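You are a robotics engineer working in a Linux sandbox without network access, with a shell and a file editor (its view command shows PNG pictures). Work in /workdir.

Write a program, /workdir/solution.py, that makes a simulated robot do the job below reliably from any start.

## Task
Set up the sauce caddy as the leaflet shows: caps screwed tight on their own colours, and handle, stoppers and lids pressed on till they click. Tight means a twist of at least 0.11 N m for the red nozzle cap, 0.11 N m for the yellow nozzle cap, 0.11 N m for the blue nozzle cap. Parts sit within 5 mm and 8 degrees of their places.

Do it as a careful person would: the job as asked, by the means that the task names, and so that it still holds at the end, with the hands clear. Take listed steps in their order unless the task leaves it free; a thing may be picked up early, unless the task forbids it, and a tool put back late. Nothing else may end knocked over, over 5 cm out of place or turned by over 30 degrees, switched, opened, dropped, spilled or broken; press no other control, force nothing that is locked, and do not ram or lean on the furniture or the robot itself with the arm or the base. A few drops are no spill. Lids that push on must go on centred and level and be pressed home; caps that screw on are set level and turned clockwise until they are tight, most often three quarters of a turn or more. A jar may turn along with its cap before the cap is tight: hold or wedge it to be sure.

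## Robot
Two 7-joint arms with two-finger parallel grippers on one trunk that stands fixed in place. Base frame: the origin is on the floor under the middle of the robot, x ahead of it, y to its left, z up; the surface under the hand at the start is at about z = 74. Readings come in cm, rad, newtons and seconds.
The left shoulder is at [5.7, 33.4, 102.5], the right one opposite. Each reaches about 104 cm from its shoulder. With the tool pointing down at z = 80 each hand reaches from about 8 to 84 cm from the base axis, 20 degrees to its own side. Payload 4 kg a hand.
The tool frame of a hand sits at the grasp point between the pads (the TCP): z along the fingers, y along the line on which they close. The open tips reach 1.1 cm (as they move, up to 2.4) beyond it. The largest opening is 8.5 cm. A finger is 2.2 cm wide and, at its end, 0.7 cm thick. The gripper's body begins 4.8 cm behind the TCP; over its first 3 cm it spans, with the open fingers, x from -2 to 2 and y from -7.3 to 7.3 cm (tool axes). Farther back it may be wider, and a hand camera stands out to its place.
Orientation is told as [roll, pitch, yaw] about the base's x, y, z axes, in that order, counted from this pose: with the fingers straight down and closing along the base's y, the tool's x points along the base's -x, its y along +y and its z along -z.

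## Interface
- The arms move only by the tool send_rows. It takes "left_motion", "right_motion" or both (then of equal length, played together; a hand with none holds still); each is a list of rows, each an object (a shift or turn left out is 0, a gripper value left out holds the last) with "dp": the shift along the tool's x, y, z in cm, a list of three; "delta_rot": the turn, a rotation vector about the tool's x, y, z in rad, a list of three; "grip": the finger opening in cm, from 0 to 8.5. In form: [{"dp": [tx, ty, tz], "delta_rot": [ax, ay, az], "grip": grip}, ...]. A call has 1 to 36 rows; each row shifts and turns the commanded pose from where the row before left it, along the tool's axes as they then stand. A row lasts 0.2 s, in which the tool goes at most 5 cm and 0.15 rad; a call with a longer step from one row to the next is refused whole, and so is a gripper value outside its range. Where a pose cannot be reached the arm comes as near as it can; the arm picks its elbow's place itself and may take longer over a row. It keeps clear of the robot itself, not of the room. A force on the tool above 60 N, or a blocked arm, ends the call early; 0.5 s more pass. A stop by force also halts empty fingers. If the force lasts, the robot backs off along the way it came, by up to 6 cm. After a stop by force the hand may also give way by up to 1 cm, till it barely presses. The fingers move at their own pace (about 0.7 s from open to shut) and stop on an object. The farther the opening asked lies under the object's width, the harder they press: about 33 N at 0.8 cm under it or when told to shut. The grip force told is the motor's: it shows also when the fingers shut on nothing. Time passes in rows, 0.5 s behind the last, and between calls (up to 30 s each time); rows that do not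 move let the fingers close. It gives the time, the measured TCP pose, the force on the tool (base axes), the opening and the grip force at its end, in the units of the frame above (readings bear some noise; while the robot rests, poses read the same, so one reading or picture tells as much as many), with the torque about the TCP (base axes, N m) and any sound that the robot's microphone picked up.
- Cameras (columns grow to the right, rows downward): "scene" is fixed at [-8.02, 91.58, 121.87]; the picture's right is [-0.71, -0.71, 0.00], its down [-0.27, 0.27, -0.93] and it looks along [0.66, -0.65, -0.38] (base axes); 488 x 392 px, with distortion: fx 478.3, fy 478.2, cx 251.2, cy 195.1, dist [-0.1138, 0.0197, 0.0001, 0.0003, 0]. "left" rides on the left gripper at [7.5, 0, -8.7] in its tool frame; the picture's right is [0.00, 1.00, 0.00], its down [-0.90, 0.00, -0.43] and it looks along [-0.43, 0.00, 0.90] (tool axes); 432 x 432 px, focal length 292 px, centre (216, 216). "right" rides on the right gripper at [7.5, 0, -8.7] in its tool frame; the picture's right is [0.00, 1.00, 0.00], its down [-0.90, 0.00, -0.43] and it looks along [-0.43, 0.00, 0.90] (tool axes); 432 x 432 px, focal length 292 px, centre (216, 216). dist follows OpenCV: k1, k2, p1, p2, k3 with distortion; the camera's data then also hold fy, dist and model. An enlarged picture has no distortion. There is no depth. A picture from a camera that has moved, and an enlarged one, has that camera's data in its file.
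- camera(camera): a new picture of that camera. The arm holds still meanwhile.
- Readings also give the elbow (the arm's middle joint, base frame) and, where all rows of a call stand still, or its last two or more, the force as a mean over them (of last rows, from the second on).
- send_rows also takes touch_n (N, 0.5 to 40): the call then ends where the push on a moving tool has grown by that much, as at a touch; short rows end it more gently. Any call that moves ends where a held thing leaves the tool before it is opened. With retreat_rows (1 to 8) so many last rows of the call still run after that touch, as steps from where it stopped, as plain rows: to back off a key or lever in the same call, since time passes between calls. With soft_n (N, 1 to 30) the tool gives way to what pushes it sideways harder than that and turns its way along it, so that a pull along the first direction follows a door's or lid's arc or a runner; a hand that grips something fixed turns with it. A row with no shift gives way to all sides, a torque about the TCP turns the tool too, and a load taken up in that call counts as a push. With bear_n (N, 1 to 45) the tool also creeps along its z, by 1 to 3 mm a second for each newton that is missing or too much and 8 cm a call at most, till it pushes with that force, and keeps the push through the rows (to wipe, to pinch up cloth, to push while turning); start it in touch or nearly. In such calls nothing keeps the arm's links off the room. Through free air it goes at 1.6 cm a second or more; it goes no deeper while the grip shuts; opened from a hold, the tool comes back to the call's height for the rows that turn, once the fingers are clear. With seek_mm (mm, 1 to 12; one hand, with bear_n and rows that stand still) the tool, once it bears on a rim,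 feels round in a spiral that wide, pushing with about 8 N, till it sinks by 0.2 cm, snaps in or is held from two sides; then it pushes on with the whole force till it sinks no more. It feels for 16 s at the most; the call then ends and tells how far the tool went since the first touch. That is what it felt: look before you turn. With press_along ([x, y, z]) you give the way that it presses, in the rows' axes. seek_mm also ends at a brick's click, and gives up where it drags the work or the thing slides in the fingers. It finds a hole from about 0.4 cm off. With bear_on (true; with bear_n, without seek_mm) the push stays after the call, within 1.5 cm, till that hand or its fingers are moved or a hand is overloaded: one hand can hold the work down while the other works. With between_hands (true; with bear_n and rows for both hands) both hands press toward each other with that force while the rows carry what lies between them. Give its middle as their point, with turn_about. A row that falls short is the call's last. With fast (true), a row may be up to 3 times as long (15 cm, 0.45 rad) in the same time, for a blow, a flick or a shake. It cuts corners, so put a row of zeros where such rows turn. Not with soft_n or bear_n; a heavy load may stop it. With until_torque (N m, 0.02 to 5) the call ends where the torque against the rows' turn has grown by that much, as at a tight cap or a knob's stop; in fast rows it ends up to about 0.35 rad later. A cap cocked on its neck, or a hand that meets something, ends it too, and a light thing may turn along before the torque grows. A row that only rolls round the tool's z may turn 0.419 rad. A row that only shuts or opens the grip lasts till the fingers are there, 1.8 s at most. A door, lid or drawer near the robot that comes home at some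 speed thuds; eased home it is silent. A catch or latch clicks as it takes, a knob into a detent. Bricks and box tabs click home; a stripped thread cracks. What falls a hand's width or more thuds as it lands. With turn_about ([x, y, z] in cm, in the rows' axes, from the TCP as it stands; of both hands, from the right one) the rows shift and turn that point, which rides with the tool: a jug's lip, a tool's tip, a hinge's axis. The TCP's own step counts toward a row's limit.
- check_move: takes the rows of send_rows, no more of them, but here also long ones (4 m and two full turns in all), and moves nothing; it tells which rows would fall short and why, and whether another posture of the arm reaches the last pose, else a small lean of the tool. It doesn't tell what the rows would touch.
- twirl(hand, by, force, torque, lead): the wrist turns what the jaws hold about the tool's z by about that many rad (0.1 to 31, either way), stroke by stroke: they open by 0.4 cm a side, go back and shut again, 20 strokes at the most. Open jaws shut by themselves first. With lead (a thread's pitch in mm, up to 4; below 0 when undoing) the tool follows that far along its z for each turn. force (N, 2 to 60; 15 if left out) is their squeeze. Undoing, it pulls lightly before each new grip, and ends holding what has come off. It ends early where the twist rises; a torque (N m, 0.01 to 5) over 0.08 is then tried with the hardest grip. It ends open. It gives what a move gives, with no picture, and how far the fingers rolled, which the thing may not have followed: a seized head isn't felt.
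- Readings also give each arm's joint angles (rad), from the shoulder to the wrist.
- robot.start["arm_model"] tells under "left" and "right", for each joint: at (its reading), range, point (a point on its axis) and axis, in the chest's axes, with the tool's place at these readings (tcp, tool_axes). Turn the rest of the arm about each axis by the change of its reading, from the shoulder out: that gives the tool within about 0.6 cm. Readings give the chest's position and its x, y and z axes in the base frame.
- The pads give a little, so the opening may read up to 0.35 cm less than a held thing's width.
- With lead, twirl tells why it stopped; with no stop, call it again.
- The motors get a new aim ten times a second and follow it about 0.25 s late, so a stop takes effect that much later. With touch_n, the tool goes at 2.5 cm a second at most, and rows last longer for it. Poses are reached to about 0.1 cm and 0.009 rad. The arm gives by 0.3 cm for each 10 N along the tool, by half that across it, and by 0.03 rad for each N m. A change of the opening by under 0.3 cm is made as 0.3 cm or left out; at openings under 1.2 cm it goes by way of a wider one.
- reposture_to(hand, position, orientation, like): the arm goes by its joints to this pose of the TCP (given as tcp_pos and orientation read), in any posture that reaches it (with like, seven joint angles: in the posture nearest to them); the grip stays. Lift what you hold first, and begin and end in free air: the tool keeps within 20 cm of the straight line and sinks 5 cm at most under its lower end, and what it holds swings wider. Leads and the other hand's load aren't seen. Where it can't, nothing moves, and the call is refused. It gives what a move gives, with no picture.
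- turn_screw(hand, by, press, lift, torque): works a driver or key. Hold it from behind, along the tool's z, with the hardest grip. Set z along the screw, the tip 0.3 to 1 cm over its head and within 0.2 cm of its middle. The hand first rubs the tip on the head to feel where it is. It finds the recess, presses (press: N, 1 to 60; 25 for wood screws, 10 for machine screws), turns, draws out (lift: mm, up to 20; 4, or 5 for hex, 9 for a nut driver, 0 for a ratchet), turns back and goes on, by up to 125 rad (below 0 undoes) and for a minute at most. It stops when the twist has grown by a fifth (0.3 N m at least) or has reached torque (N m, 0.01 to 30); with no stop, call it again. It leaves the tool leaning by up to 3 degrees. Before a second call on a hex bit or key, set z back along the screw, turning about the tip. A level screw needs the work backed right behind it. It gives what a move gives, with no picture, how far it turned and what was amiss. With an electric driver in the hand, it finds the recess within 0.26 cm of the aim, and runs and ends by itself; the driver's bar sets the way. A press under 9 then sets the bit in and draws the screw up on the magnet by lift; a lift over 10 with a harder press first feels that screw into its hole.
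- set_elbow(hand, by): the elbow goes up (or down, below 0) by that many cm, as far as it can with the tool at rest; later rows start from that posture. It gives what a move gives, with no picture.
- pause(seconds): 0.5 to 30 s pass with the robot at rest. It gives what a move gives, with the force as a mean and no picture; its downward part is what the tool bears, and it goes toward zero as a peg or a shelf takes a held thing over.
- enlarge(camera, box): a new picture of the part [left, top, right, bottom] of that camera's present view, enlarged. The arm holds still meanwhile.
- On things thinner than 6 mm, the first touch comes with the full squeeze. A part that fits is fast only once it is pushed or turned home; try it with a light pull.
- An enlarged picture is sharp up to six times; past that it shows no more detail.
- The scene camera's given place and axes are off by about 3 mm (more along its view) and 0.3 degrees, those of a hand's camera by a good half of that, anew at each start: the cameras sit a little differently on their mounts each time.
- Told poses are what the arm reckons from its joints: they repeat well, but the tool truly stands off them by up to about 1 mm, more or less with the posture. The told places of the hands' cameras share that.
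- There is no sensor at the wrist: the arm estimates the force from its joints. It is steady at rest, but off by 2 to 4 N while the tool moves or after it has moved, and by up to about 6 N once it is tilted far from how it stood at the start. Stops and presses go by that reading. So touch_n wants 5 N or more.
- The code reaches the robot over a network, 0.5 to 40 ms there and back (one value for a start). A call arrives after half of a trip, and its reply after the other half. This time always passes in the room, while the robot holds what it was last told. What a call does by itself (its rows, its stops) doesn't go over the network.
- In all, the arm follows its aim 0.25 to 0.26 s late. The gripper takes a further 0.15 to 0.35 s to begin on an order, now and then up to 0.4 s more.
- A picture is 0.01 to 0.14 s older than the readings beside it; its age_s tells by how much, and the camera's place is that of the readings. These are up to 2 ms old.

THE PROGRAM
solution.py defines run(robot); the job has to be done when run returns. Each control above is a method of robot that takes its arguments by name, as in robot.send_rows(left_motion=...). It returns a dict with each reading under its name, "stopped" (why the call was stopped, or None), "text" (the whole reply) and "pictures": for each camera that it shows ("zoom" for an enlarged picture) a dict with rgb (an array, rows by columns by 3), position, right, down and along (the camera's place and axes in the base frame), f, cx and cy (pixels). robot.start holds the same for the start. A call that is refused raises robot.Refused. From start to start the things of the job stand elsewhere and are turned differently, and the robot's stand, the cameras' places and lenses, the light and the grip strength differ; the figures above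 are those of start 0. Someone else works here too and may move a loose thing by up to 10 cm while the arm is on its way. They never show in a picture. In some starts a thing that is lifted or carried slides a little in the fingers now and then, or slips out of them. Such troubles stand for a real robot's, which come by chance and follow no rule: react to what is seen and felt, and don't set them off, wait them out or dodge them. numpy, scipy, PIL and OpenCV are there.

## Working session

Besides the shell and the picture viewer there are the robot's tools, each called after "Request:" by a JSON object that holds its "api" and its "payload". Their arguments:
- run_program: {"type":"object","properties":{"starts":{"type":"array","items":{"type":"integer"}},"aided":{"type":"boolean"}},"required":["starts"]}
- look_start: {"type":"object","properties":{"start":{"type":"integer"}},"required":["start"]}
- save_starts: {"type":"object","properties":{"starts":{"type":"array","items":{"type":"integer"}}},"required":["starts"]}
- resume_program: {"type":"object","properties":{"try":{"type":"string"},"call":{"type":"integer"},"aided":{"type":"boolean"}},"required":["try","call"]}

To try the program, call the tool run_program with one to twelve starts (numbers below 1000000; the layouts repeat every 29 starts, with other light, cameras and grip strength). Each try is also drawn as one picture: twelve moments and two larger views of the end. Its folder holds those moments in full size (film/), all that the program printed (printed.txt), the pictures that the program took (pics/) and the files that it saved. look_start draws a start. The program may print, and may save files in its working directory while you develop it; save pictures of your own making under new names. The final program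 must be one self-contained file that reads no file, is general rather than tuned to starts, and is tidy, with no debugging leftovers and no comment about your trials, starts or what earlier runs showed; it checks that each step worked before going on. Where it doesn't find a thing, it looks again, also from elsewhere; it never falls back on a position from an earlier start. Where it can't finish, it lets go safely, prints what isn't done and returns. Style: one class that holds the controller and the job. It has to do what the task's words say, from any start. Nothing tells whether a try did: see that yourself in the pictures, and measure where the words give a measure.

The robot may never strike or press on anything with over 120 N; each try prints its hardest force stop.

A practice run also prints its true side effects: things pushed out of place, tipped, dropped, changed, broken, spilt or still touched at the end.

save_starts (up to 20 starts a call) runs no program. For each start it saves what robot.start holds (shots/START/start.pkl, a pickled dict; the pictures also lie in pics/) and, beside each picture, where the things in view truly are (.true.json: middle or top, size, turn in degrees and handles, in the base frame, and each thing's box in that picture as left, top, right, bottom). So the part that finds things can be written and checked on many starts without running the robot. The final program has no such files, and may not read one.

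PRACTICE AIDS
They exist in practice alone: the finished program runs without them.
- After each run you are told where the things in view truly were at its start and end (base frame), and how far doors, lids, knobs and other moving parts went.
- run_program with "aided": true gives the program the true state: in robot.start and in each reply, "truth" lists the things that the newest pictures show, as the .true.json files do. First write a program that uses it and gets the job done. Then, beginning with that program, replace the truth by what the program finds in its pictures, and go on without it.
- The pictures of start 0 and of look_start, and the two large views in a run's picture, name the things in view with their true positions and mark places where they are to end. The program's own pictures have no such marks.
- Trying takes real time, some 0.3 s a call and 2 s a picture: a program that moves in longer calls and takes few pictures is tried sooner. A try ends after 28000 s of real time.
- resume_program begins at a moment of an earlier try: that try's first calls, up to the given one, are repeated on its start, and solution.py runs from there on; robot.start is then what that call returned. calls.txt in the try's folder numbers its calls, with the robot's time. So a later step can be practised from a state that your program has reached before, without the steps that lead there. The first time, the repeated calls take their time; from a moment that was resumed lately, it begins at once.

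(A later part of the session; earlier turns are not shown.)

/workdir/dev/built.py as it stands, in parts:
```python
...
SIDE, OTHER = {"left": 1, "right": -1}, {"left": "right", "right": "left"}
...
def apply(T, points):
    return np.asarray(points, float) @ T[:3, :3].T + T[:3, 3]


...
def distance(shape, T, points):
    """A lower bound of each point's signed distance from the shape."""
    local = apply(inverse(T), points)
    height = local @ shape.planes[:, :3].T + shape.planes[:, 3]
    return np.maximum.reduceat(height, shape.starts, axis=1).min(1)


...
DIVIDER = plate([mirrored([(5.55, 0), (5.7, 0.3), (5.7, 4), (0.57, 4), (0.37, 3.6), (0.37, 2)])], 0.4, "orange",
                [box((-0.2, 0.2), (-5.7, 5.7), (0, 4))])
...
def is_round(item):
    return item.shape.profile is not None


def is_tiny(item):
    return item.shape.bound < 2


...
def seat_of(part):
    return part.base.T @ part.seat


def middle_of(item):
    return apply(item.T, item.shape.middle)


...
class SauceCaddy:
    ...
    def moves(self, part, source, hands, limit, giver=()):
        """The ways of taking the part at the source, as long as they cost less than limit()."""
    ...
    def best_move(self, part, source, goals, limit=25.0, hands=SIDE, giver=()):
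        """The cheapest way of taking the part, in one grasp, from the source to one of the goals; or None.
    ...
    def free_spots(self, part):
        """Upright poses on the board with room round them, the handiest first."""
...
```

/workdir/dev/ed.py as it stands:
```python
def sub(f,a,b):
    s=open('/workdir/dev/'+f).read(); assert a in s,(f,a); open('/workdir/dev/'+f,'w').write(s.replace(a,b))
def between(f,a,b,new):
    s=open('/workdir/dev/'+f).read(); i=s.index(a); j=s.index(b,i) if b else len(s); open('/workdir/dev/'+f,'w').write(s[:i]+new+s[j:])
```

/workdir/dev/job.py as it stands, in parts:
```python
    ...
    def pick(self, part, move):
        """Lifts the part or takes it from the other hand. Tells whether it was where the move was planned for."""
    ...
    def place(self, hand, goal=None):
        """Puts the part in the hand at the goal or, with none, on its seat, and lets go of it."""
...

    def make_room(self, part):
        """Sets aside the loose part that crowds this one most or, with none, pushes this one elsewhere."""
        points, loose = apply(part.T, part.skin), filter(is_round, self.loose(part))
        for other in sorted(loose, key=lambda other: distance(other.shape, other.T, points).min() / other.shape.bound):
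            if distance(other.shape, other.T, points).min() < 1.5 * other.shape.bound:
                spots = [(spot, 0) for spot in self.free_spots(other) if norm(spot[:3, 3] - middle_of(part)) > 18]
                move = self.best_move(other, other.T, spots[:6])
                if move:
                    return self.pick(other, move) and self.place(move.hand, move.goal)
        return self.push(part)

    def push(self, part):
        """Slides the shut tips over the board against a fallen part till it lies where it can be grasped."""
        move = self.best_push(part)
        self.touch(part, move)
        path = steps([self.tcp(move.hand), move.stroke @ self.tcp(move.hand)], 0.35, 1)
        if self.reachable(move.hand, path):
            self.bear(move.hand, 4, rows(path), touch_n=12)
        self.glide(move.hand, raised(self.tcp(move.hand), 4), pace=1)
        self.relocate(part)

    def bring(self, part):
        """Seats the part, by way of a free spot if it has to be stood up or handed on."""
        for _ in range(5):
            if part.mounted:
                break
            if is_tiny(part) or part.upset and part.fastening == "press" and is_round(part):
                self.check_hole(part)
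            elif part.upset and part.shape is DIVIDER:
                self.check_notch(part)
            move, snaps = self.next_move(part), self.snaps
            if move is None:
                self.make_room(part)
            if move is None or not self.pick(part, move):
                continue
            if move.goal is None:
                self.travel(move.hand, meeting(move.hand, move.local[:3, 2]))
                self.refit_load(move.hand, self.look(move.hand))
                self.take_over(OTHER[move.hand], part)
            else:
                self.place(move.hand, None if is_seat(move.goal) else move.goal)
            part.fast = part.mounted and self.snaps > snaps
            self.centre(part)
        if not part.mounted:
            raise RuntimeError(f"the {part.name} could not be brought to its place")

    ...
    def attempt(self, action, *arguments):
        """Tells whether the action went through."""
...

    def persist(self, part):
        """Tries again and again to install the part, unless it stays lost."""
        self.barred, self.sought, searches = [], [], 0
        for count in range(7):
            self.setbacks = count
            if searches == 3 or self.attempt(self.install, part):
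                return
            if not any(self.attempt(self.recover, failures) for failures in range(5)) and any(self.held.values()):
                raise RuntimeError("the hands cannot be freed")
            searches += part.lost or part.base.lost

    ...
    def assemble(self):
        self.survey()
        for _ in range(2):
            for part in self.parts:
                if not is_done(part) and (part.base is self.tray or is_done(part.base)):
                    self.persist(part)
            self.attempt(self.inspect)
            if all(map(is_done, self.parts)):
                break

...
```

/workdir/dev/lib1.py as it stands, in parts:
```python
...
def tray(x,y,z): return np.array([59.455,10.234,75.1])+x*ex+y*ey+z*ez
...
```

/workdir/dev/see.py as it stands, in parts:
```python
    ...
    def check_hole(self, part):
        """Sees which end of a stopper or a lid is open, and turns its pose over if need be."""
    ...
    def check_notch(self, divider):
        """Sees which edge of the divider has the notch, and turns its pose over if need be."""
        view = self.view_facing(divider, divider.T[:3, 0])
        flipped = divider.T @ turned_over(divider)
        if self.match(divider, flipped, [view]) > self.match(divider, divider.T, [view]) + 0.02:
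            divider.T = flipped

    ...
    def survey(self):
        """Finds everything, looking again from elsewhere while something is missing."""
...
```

```bash
cd /workdir/dev; cat > _e.py <<'EOF'
from ed import *
between('job.py','    def make_room(self, part):','    def push(self, part):','''    def set_aside(self, part, neighbour):
        """Puts the part on a free spot well away from its neighbour. Tells whether there is a way to."""
        spots = [(spot, 0) for spot in self.free_spots(part) if norm(spot[:3, 3] - middle_of(neighbour)) > 18]
        move = self.best_move(part, part.T, spots[:6])
        if move and self.pick(part, move):
            self.place(move.hand, move.goal)
        return move is not None

    def clear_round_tray(self):
        """Sets aside the small parts that would be hard to get at once the bottles stand in the tray."""
        filled = [(part.shape, seat_of(part)) for part in self.parts if part.base is self.tray]
        filled += [(cap.shape, seat_of(cap.base) @ cap.seat) for cap in self.parts if cap.fastening == "screw"]
        for part in self.loose():
            if part.base is not self.tray and distance(self.tray.shape, self.tray.T, [middle_of(part)])[0] < 10:
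                if not any(self.moves(part, part.T, SIDE, lambda: 5, filled)):
                    self.check_end(part)
                    self.set_aside(part, self.tray)

    def make_room(self, part):
        """Sets aside the loose part that crowds this one most or, with none, pushes this one elsewhere."""
        points, loose = apply(part.T, part.skin), filter(is_round, self.loose(part))
        for other in sorted(loose, key=lambda other: distance(other.shape, other.T, points).min() / other.shape.bound):
            if distance(other.shape, other.T, points).min() < 1.5 * other.shape.bound and self.set_aside(other, part):
                return
        self.push(part)

''')
sub('job.py','''            if is_tiny(part) or part.upset and part.fastening == "press" and is_round(part):
                self.check_hole(part)
            elif part.upset and part.shape is DIVIDER:
                self.check_notch(part)
''','''            self.check_end(part)
''')
EOF
python3 _e.py; grep -n "def check_hole" -B2 -A42 see.py; cat t_kin.py; cat t_dry.py | head -60
```

```text
212-        return view
213-
214:    def check_hole(self, part):
215-        """Sees which end of a stopper or a lid is open, and turns its pose over if need be."""
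216-        view, half = self.view_facing(part, part.T[:3, 2]), int(18 + 14 * part.shape.bound)
217-        middle = np.clip(project(view, middle_of(part)), half, np.array(view.size) - half).astype(int)
218-        reply = self.robot.enlarge(camera=view.hand, box=np.r_[middle - half, middle + half].tolist())
219-        view = self.view_of(view.hand, reply["pictures"]["zoom"])
220-        if shows_hole(view, part) == (part.T[:3, 2] @ (view.T[:3, 3] - middle_of(part)) > 0):
221-            part.T = part.T @ turned_over(part)
222-
223-    def check_notch(self, divider):
224-        """Sees which edge of the divider has the notch, and turns its pose over if need be."""
225-        view = self.view_facing(divider, divider.T[:3, 0])
226-        flipped = divider.T @ turned_over(divider)
227-        if self.match(divider, flipped, [view]) > self.match(divider, divider.T, [view]) + 0.02:
228-            divider.T = flipped
229-
230-    def find_board(self, views):
231-        T, doubt = raised(self.tray.T, TABLE - self.tray.T[2, 3]), (3, 3, 0.002, 0.0001, 0.0001, 0.05)
232-        self.board.T = self.fit(self.board, T, views, doubt, (3, 2.5, 2, 1.5, 1, 0.6, 0.4))
233-
234-    def find_leaflet(self, views):
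235-        """Finds the leaflet behind the board by its drawing of the caddy from above."""
236-        drawing, found = thing("drawing", slab(0.1, 10.1, 7, "teal")), []
237-        for x, y, yaw in product((17, 21, 25), np.arange(-30, 11, 4), (-0.12, 0.12)):
238-            T = self.board.T @ pose((x, y, 1.45), turn(Z * yaw) @ turn(Y * np.pi / 6))
239-            near = self.clearest(drawing, T, views, 4)
240-            T = self.fit(drawing, T, near, (3, 3, 0.05, 0.002, 0.002, 0.15), (3, 3, 2, 1.5, 1, 0.6, 0.4))
241-            found.append((np.nan_to_num(self.match(drawing, T, near)), T))
242-        _, T = max(found, key=lambda pair: pair[0])
243-        self.leaflet.T = T @ pose((0.1, 10.5, -0.9))
244-
245-    def find_parts(self, views, least):
246-        """Seeks the parts that are missing, the large ones first."""
247-        for part in sorted(self.parts, key=lambda part: (is_dull(part), -part.shape.bound)):
248-            if part.T is None:
249-                part.T = self.seek(part, views, least)
250-
251-    def view_over(self, hand, spot, bearing, height=105):
252-        """A view from above the spot, looking about that way."""
253-        self.use(hand)
254-        poses = [within_reach(hand, downward((*spot[:2], height), bearing + change))
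255-                 for change in (0, 0.3, -0.3, 0.6, -0.6, 0.9, -0.9)]
256-        self.travel(hand, min(poses, key=lambda T: max(strain(hand, T), 1)), None if self.held[hand] else 8.5)
"""whole job on a kinematic fake robot (min-norm differential IK): t_kin.py LAYOUT[:STATION[:SEED]] ..."""
from t_dry import *
import built
class Fake:
    class Refused(Exception): pass
    def __init__(s,start):
        s.start=start; s.M=start['arm_model']; s.q={h:np.array(start[h+'_joint angles']) for h in SIDE}; s.w=dict.fromkeys(SIDE,8.5); s.stop=dict.fromkeys(SIDE,0)
        s.T={h:s.fk(h,s.q[h])[0] for h in SIDE}; s.n=dict(R=0,E=0,s=0,fail=0); s.low=(999,''); s.tag=''; s.start={**start,**s.reply()}
    def fk(s,h,q):
        M=s.M[h]; A=pose((0,0,102.48)); P=[];W=[]
        for i in range(7):
            p=np.array(M['point'][i]); w=np.array(M['axis'][i]); P.append(apply(A,p)); W.append(A[:3,:3]@w); R=turn(w*(q[i]-M['at'][i])); A=A@pose(p-R@p,R)
        T=A@pose(M['tcp'],np.array(M['tool_axes']).T); P=np.array(P);W=np.array(W)
        return T,np.vstack([np.cross(W,T[:3,3]-P).T/100,W.T*0.3]),P[3]
    def ik(s,h,q,T,n=12):
        lo,hi=np.array(s.M[h]['range']).T
        for _ in range(n):
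            U,J,_e=s.fk(h,q); e=offset(T,U)*(.01,.01,.01,.3,.3,.3)
            if norm(e)<3e-4: break
            free=np.ones(7)
            for _ in range(3):
                Jf=J*free; d=Jf.T@np.linalg.solve(Jf@Jf.T+1e-4*np.eye(6),e); out=((q+d<lo)&(q<=lo+1e-6))|((q+d>hi)&(q>=hi-1e-6))
                if not out.any(): break
                free[out]=0
            q=np.clip(q+d*min(1,.4/abs(d).max()),lo,hi)
        e=offset(T,s.fk(h,q)[0]); return q,norm(e[:3])<.9 and norm(e[3:])<.04
    def reply(s,text=''):
        r=dict(text=text,stopped=None)
        for h in SIDE:
            r.update({h+'_tcp_pos':s.T[h][:3,3],h+'_orientation':Rotation.from_matrix(s.T[h][:3,:3]*(-1,1,-1)).as_euler('xyz'),h+'_joint angles':s.q[h],h+'_gripper_width':s.w[h],h+'_torque':[0,0,0]})
        return r
    def play(s,k,real):
        h='left' if 'left_motion' in k else 'right'; T,q=s.T[h],s.q[h]
        for r in k[h+'_motion']:
            U=T@pose(r.get('dp',(0,0,0)),turn(r.get('delta_rot',(0,0,0))))
            for V in steps([T,U],5,.15)[1:]:
                q,ok=s.ik(h,q,V)
                if not ok: return False
                if real: s.low=min(s.low,(round(s.fk(h,q)[2][2]),s.tag))
            T=U
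            if real:
                s.T[h],s.q[h]=T,q
                if 'grip' in r: s.w[h]=max(r['grip'],s.stop[h])
        return True
    def check_move(s,**k):
        ok=s.play(k,False); s.n['fail']+=not ok; return dict(text='every row is in reach' if ok else 'no')
    def send_rows(s,**k):
        s.n['s']+=1; return s.reply('out of reach' if not s.play(k,True) else 'snap' if k.get('bear_n')==18 else '')
    def reposture_to(s,hand,position,orientation,like=None):
        s.n['R']+=1; T=pose(position,Rotation.from_euler('xyz',orientation).as_matrix()*(-1,1,-1)); q,ok=s.ik(hand,np.array(like if like else s.q[hand]),T,60)
        if not ok: raise s.Refused('reposture')
        s.q[hand],s.T[hand]=q,T; return s.reply()
    def set_elbow(s,hand,by):
        s.n['E']+=1; q=s.q[hand]; z=s.fk(hand,q)[2][2]+by
        for _ in range(80):
            _,J,e=s.fk(hand,q); n=np.linalg.svd(J)[2][-1]*.05
            n*=np.sign(s.fk(hand,q+n)[2][2]-e[2]); q2,ok=s.ik(hand,np.clip(q+n,*np.array(s.M[hand]['range']).T),s.T[hand])
            if e[2]>z or not ok or s.fk(hand,q2)[2][2]<e[2]+.02: break
            q=q2
        s.q[hand]=q; return s.reply()
    def twirl(s,**k): return s.reply()
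class Dry(SauceCaddy):
    def look(s,hand): return None
    def match(s,*a): return 1
    def refit(s,*a): return True
    def refit_load(s,*a): pass
    def check_hanging(s,*a): pass
    def twist_test(s,h): s.grip(h,5.8); return 1
    def identify(s,*a): return True
    def clearest(s,*a): return [1]
    def survey(s): s.overview([],0)
    def check_hole(s,p):
        try: super().check_hole(p)
        except AttributeError: pass
    def close_on(s,h,p,w):
        s.robot.stop[h]=w; r=super().close_on(h,p,w); s.robot.stop[h]=0; return r
    def persist(s,p): s.robot.tag=p.name; super().persist(p)
    def reposture(s,h,like): s.notes.append(f'R:{s.robot.tag}'+'*'*bool(s.held[h])); super().reposture(h,like)
    def attempt(s,action,*a):
        try: action(*a); return True
        except (RuntimeError,Fake.Refused) as e:
            import traceback; s.notes.append(f'!{s.robot.tag}: {e} '+'>'.join(f.name for f in traceback.extract_tb(e.__traceback__)[2:])); return False
def make(c):
    d=Dry(Fake(c.robot.start)); d.notes=[]
    for k in('board','tray','leaflet','parts','fixtures'): setattr(d,k,getattr(c,k))
    return d
if __name__=='__main__':
    for a in sys.argv[1:]:
        t=time.time(); d=make(scene(*map(int,a.split(':')))); built.print=lambda s:'Not' in s and d.notes.append(s); d.run(); print(a,'%.0fs'%(time.time()-t),d.robot.n,'elbow',d.robot.low,' | '.join(d.notes),flush=True)
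"""planner dry run on true layouts: t_dry.py LAYOUT[:STATION[:SEED]] ...; prints costly or failed steps"""
import sys,time,pickle,warnings; sys.path.insert(0,'/workdir/dev'); warnings.simplefilter('ignore')
from built import *
from layouts import truth
from trace_tools import NAMES
import dv
def P(T): return '[%.0f %.0f %.0f|t%.0f y%.0f]'%(*T[:3,3],np.degrees(min(tilt_of(T),np.pi-tilt_of(T))),np.degrees(np.arctan2(-T[0,1],T[1,1])))
def nm(c,p):
    m=c.next_move(p)
    if m is None: raise RuntimeError('no grasp')
    return m
def scene(n,m=None,seed=0):
    rng=np.random.default_rng(seed); S0=dv.station(n); S=dv.station(n if m is None else m); M=S@inverse(S0); t=truth(n)
    c=SauceCaddy(Record(start=pickle.load(open(f'/workdir/shots/{n}/start.pkl','rb'))))
    c.board.T=S@pose((-7,26.5,74)); c.tray.T=S@pose((-5,26.5,BOARD)); c.leaflet.T=S@pose((13.5,26.5,74.5),turn(Y*np.pi/6))
    divs=[v for k,v in t.items() if 'divider' in k]
    for p in c.parts:
        v=divs.pop() if 'divider' in p.name else t.get(NAMES[p.name]) if p.name in NAMES else None
        if v is None: continue
        xy=apply(M,v['centre']); axes=S[:3,:3]
        if v['tilt']>45: 
            o=[c.beyond_board(xy+w)-c.beyond_board(xy-w) for w in(X,Y)]
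            axes=turn(Z*(np.arctan2(o[1],o[0])+rng.normal(0,0.02 if 'stopper' in p.name else 0.3)))@turn(Y*np.pi/2)
        elif v['tilt']>8: axes=(c.edge_lean(p,xy) or [np.eye(3)])[0]
        p.T=c.settled(p,resting(p.shape,axes,*xy[:2],BOARD))
    c.fixtures=[(STAND,c.leaflet.T),(NEIGHBOURS,c.board.T)]+[(CLIPS[p.shape is HANDLE],p.T) for p in c.parts[:3]]
    for p in c.parts:
        if p.T is None: p.T=c.free_spots(p)[-1]
    return c
def dry(c,tag,thr=4):
    out=[]; t0=time.time()
    def note(p,what,cost,extra=''):
        if not cost<thr: out.append(f'{p.name} {what} {cost:.1f} {extra}')
    for p in c.parts:
        for k in range(4):
            t=time.time(); src=P(p.T)
            try: m=nm(c,p)
            except RuntimeError as e: out.append(f'FAIL {p.name} at {src} {time.time()-t:.0f}s'); break
            kind='HAND' if m.goal is None else 'seat' if is_seat(m.goal) else 'STAGE'+P(m.goal)
            note(p,kind,m.cost if kind[0]!='S' else m.cost+100,f'{m.hand[0]} {P(m.tool)} tilt{m.tilt:.1f} {time.time()-t:.0f}s')
            if kind[0]!='S': break
            p.T=m.goal
        else: out.append('LOOP '+p.name)
        p.T=p.base.T@p.seat; p.mounted=True
        try:
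            if p.fastening=='screw':
                m=c.best_stroke(p); note(p,'stroke',m.cost,f'arc {m.arc:.1f}'); b=p.base; m2=c.best_move(b,b.T,[(seat_of(b),0)]); note(p,'lift',m2.cost if m2 else np.inf); p.T=raised(p.T,-.48)
                if m2:
                    h=OTHER[m2.hand]; side=grasp(b,SIDE_HOLDS[0],-np.pi/2); off=meeting(h); st=off@inverse(side)
                    note(p,'meet',strain(h,off)+min(strain(m2.hand,st@s@inverse(m2.local)) for s in spins()))
                    g=c.gaps(c.body(4.96,b,inverse(side)),off,c.obstacles(*c.stack(b))).min()
                    if g<1.2: out.append(f'{p.name} meeting gap {g:.1f}')
                    m3=c.best_move(b,st,[(seat_of(b),0)],hands=[m2.hand],giver=[(gripper(5.0).whole,off)]); note(p,'back',m3.cost if m3 else np.inf)
            if p.fastening=='press': m=c.best_touch(p); note(p,'press',m.cost,P(m.tool))
        except RuntimeError as e: out.append(f'FAIL {e}')
    print(tag,'%.0fs'%(time.time()-t0),' | '.join(out),flush=True)
if __name__=='__main__':
    for a in sys.argv[1:]: dry(scene(*map(int,a.split(':'))),a)
```

```bash
cd /workdir/dev; cat > _e.py <<'EOF'
from ed import *
sub('see.py','''    def find_board(self, views):''','''    def check_end(self, part):
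        """Sees which way round the part is, where its outline leaves that open."""
        if is_tiny(part) or part.upset and part.fastening == "press" and is_round(part):
            self.check_hole(part)
        elif part.upset and part.shape is DIVIDER:
            self.check_notch(part)

    def find_board(self, views):''')
sub('job.py','''            if not any(self.attempt(self.recover, failures) for failures in range(5)) and any(self.held.values()):
                raise RuntimeError("the hands cannot be freed")
''','''            self.free_hands()
''')
sub('job.py','''    def persist(self, part):''','''    def free_hands(self):
        if not any(self.attempt(self.recover, failures) for failures in range(5)) and any(self.held.values()):
            raise RuntimeError("the hands cannot be freed")

    def persist(self, part):''')
sub('job.py','''        self.survey()
        for _ in range(2):''','''        self.survey()
        if not self.attempt(self.clear_round_tray):
            self.free_hands()
        for _ in range(2):''')
EOF
python3 _e.py; echo '{"draw":0,"setbacks":10}' > opt.json; python3 build.py; python3 lint.py; nproc; (for n in 25 21 22 27; do timeout 560 python3 t_kin.py $n > /tmp/k$n.txt 2>&1 & done; wait); cat /tmp/k25.txt /tmp/k21.txt /tmp/k22.txt /tmp/k27.txt
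```

```text
2004 lines
unused globals ['y']
unused methods set()
long lines 0 120
2
25 114s {'R': 11, 'E': 13, 's': 437, 'fail': 0} elbow (114, '') 
21 82s {'R': 11, 'E': 7, 's': 422, 'fail': 0} elbow (110, 'right divider') 
22 136s {'R': 12, 'E': 13, 's': 416, 'fail': 0} elbow (118, 'red stopper') 
27 94s {'R': 10, 'E': 10, 's': 415, 'fail': 0} elbow (124, 'chilli bottle') 
```

```bash
cd /workdir/dev; cat tail.py trace_tools.py exp_a.py
```

```text
import sys
sys.path.insert(0, '/workdir/dev')
import trace_tools
run = trace_tools.traced(globals())
"""dev only: wraps the solution with logging"""
import time,pickle,functools,traceback,os,json,numpy as np
NAMES={'peanut bottle':'peanut sauce bottle','chilli bottle':'chilli sauce bottle','soy bottle':'sweet soy sauce bottle','handle':'black carrying handle','shaker':'steel pepper shaker','green jar':'green topping jar','pink jar':'pink topping jar','green lid':'green jar lid'}
for c in('red','yellow','blue'): NAMES[c+' cap']=c+' nozzle cap'; NAMES[c+' stopper']=c+' tip stopper'
def traced(G):
    def run(robot):
        C=G['SauceCaddy']; log=open('log.txt','w'); t0=time.time(); S=dict(depth=0,truth={},calls=0,pics=0,c=None)
        opt=json.load(open('/workdir/dev/opt.json')) if os.path.exists('/workdir/dev/opt.json') else {}
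        def out(*a): print('  '*S['depth']+' '.join(str(x) for x in a),file=log,flush=True)
        def P(T): return '[%.2f %.2f %.2f|t%.0f y%.0f]'%(*T[:3,3],np.degrees(min(G['tilt_of'](T),np.pi-G['tilt_of'](T))),np.degrees(np.arctan2(-T[0,1],T[1,1])))
        def err(p):
            if p.T is None: return 'NONE'
            ts=[t for t in S['truth'] if t['name']==NAMES.get(p.name) or ('divider' in p.name and 'divider' in t['name'])]
            if not ts: return ''
            m=G['middle_of'](p); t=min(ts,key=lambda t:np.linalg.norm(m-t['centre'])); d=m-t['centre']
            return 'err %.2f,%.2f,%.2f t%.0f/%s'%(*d,np.degrees(G['tilt_of'](p.T)),t['tilt'])
        def F(x):
            if isinstance(x,np.ndarray) and x.shape==(4,4): return P(x)
            if hasattr(x,'name'): return x.name
            if hasattr(x,'image'): return 'view'
            if hasattr(x,'__dict__'): return '{'+' '.join(f'{k}={F(v)}' for k,v in vars(x).items())+'}'
            if isinstance(x,(float,np.floating)): return '%.2f'%x
            if isinstance(x,np.ndarray): return str(x.round(2).tolist())
            if isinstance(x,(list,tuple)): return '('+','.join(F(v) for v in x[:3])+')' if len(x)<4 else f'<{len(x)}>'
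            return str(x)[:90]
        class R:
            start=robot.start; Refused=robot.Refused
            def __getattr__(s,n):
                def f(**k):
                    S['calls']+=1
                    r=getattr(robot,n)(**k)
                    if 'truth' in r and n=='camera': S['truth']=r['truth']
                    if n in('camera','enlarge'): out(f"#{S['calls']} {n}"); return r
                    if n=='check_move':
                        if 'every row is in' not in r['text']: out(f"#{S['calls']} CHECK",r['text'][:300].replace('\n',' '))
                        return r
                    h=k.get('hand') or ('left' if 'left_motion' in k else 'right' if 'right_motion' in k else None)
                    extra=[l for l in r['text'].split('\n') if not l.startswith(('time_s','left_','right_','chest','left joints','right joints','ran all'))]
                    o={a:b for a,b in k.items() if not a.endswith('motion') and a not in('hand','like','press_along','position','orientation')}
                    if h:
                        T=G['pose'](r[h+'_tcp_pos'],G['Rotation'].from_euler('xyz',r[h+'_orientation']).as_matrix()*(-1,1,-1))
                        out(f"#{S['calls']} {n[:5]} {h[0]} n{len(k.get(h+'_motion',[]))} {o or ''} t{r['time_s']:.0f} {P(T)} w{r[h+'_gripper_width']} F{r[h+'_force']} e{r[h+'_elbow'][2]:.0f} q3,5,6,7={[round(r[h+'_joint angles'][i],1) for i in(2,4,5,6)]}",' '.join(extra)[:400 if n=='twirl' else 100].replace('the force on the tool changed by as much as was asked; the commanded pose','TOUCH'))
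                    else: out(f"#{S['calls']} {n} M",r['left_torque'],r['right_torque'],' '.join(extra)[:100])
                    return r
                return f
        def things(): return {t.name:{k:getattr(t,k) for k in('T','mounted','fast','holds')} for t in(c.board,c.leaflet,c.tray,*c.parts)}
        def wrap(n,quiet=False):
            f=getattr(C,n)
            @functools.wraps(f)
            def g(self,*a,**k):
                t=time.time(); a0=a
                if not quiet: out(f'> {n}',*[F(x) for x in a],f'@{t-t0:.0f}s')
                if n in('refit','refit_load') and len(a)==2 and not S.get('inref'):
                    v=a[1]; rec=dict(kind=n,arg=a[0] if n=='refit_load' else a[0].name,call=S['calls'],truth=S['truth'],things=things(),fixtures=[(i,T) for i,(_,T) in enumerate(self.fixtures)],state={k:x for k,x in self.state.items() if k.startswith(('left','right'))},
                        held={h:l and {**vars(l),'part':l.part.name} for h,l in self.held.items()},view=dict(hand=v.hand,told=v.told,T=v.T,f=v.f,centre=v.centre,size=v.size),white=self.white,
                        png=G['cv2'].imencode('.png',(v.image*self.white).round().clip(0,255).astype(np.uint8))[1])
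                    with open('fits.pkl','ab') as fh: pickle.dump(rec,fh)
                S['depth']+=1
                try: r=f(self,*a,**k)
                except Exception as e:
                    S['depth']-=1; out(f'! {n}',repr(e)[:300]); raise
                S['depth']-=1
                if n in('refit','refit_load'):
                    a=(a[0],a[1]); p=self.root(a[0]) if n=='refit' else self.held[a[0]].part
                    out(f'= {n} {p.name} {r is None or r} m{self.match(p,p.T,list(a0[1:])):.2f} {P(p.T)} {err(p)}', P(self.held[a[0]].local) if n=='refit_load' else '')
                    if opt.get('draw'):
                        import dv; v=a[1]; v.rgb=(v.image*self.white).clip(0,255).astype(np.uint8); dv.Image.fromarray(dv.draw(v,[(e.shape,e.T) for e in self.stack(p)[:1 if p is self.tray else 9]],1.5)).save(f"fit{S['calls']:04d}_{n}.jpg")
                elif n=='seek': out(f'= seek {a[0].name}',F(r),err(G['Record'](**{**vars(a[0]),'T':r})),f'{time.time()-t:.1f}s')
                elif quiet or r is not None: out(f'= {n}',F(r),f'{time.time()-t:.1f}s')
                return r
            setattr(C,n,g)
        for n in 'survey relocate pick place release bring press start_thread tighten twist_test screw recover persist reposture take_over inspect put_down identify check_hanging withdraw make_room push centre'.split():
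            if hasattr(C,n): wrap(n)
        for n in 'refit refit_load next_move best_touch best_push best_stroke seek'.split(): wrap(n,True)
        ins=C.inspect; lr=C.look_round
        def look_round(self,item):
            S['round']=lr(self,item); S['nr']=S.get('nr',0)+1
            pickle.dump(dict(item=item.name,things=things(),truth=S['truth'],views=[dict(hand=v.hand,told=v.told,T=v.T,f=v.f,centre=v.centre,size=v.size,image=(v.image*100).round().astype(np.uint8),hands=[(None,T) for _,T in v.hands]) for v in S['round']]),open(f"round{S['calls']:04d}.pkl",'wb'))
            return list(S['round'])
        def inspect(self):
            ins(self); out('INSPECT',*[f"{p.name}:{self.match(p,p.T,S['round']):.2f}" for p in self.known(self.leaflet)])
        C.inspect=inspect; C.look_round=look_round
        ov=C.overview
        def overview(self,views,scatter):
            ov(self,views,scatter)
            if not S.get('saved'):
                S['saved']=1; pickle.dump([(v.hand,v.told,(v.image*100).round().astype(np.uint8)) for v in views],open('views.pkl','wb'))
        C.overview=overview
        ce=C.check_hole; cn=C.check_notch; sh=G['shows_hole']
        def shows_hole(v,p):
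            r=sh(v,p); S['nz']=S.get('nz',0)+1
            pickle.dump(dict(view={k:getattr(v,k) for k in('T','f','centre','size')},image=(v.image*100).round().astype(np.uint8),T=p.T,name=p.name,truth=S['truth']),open(f"zoom{S['calls']:04d}.pkl",'wb')); return r
        def check_ends(self,p):
            T=p.T; (cn if 'divider' in p.name else ce)(self,p); out('= check_ends',p.name,'FLIPPED' if T[:3,2]@p.T[:3,2]<0 else 'kept',err(p))
        G['shows_hole']=shows_hole; C.check_hole=C.check_notch=check_ends
        if opt.get('drop'):
            pk=C.pick; D=opt['drop']; rng=np.random.default_rng([D['seed'],int(abs(robot.start['left_tcp_pos'][0])*100)]); done=set()
            def pick(self,part,move):
                giving=any(self.held.values()); r=pk(self,part,move); key=(part.name,len(self.stack(part)))
                if r and not giving and key not in done:
                    done.add(key)
                    if rng.random()<D['p'].get(part.name.split()[-1]+'+'*(key[1]>1),0):
                        h=move.hand; high=rng.uniform(*D['h']); tilt=rng.uniform(*D['tilt'])*rng.choice([-1,1]); way=rng.uniform(0,7)
                        if 'lid' in part.name or 'stopper' in part.name or 'cap' in part.name: tilt*=D.get('more',1)
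                        out('DROP',part.name,'h%.1f tilt%.2f'%(high,tilt)); T=G['raised'](self.tcp(h),high); self.glide(h,T); room=self.room(h)[1]
                        for k in range(12):
                            T2=G['nudged'](T,np.r_[0,0,0,np.cos(way+k*.53),np.sin(way+k*.53),0]*tilt)
                            if all(room(U)>.5 and G['strain'](h,U)<9 for U in G['steps']([T,T2],1,.1)):
                                try: self.glide(h,T2); break
                                except RuntimeError: pass
                        self.held[h]=None; self.grip(h,self.opening(h)+1.5); self.call('pause',seconds=1); self.update(part,self.settled(part,part.T)); S['rec']=S.get('rec',0)-1
                        raise RuntimeError('TEST')
                return r
            C.pick=pick
            G['print']=lambda s:None if 'TEST' in s else print(s)
        c=C(R())
        rc=C.recover
        def recover(self,*a):
            S['rec']=S.get('rec',0)+1
            if S['rec']>opt.get('setbacks',99): raise SystemExit
            return rc(self,*a)
        C.recover=recover
        def save(tag):
            st={k:getattr(c,k) for k in('mount_error','parked','snaps')}; st['things']={t.name:{k:getattr(t,k) for k in('T','mounted','fast','holds')} for t in(c.board,c.leaflet,c.tray,*c.parts)}
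            st['fixtures']=c.fixtures; st['call']=S['calls']; pickle.dump(st,open(f'state_{tag}.pkl','wb'))
        ps=C.persist
        def persist(self,part):
            save(part.name.replace(' ','_')); out(f"STATE {part.name} after call {S['calls']}")
            if opt.get('until')==part.name: raise SystemExit
            r=ps(self,part)
            if not G['is_done'](part) and not opt.get('drop'): raise SystemExit
        C.persist=persist
        if opt.get('resume'):
            st=pickle.load(open(opt['resume'],'rb')); C.survey=lambda self:None
            for k in('mount_error','parked','snaps','fixtures'): setattr(c,k,st[k])
            for t in(c.board,c.leaflet,c.tray,*c.parts): vars(t).update({k:v for k,v in st['things'][t.name].items() if k!='holds'})
            S['calls']=st['call']
        if opt.get('exp'):
            ns=dict(G); ns['out']=out; exec(open('/workdir/dev/'+opt['exp']).read(),ns); c.run=lambda:ns['exp'](c)
        try: c.run()
        except SystemExit: pass
        except Exception: out(traceback.format_exc()); print(traceback.format_exc()[-600:])
        out('END',time.time()-t0,c.state['time_s']); print('real %.0f s, robot %.0f s, calls %d'%(time.time()-t0,c.state['time_s'],S['calls']))
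    return run
def exp(c):
    C=type(c); nm=C.next_move; mr=C.make_room; ce=C.centre; pl=C.place; S=dict(force=None); done=set()
    def next_move(self,part):
        if 'lid' in part.name and part.name not in done and ('green' in part.name)==(int(self.tray.T[0,3]*10)%3>0):
            done.add(part.name); out('FORCED FLIP',part.name)
            if tilt_of(part.T)<.05: self.update(part,part.T@turned_over(part))
        if ('stopper' in part.name or 'divider' in part.name) and .5<tilt_of(part.T)<2.6 and part.name not in done:
            done.add(part.name); S['force']=part; return None
        return nm(self,part)
    def make_room(self,part):
        if S['force'] is part: S['force']=None; out('FORCED DRAG',part.name); return self.drag(part)
        return mr(self,part)
    seats={p.name:p.seat for p in c.parts}
    def place(self,hand,goal=None):
        p=self.held[hand].part; key=p.name,len(self.stack(p))
        if key in(('green jar',1),('shaker',1),('soy bottle',2)) and key not in done and goal is None:
            done.add(key); p.seat=pose((-.3,.3,0))@p.seat; out('FORCED OFF',p.name)
        try: return pl(self,hand,goal)
        finally: p.seat=seats[p.name]
    C.next_move,C.make_room,C.place=next_move,make_room,place
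    C.run(c)
```

```bash
cd /workdir/dev; mkdir -p v035; cp core.py parts.py kin.py head.py arm.py see.py plan.py job.py v035/; python3 build.py final; cp ../solution.py v035/; python3 build.py tail.py; tail -5 ../solution.py; df -h /workdir | tail -1
```

```text
2004 lines
2004 lines

import sys
sys.path.insert(0, '/workdir/dev')
import trace_tools
run = trace_tools.traced(globals())
/dev/vda        252G   12G   70G  15% /
```

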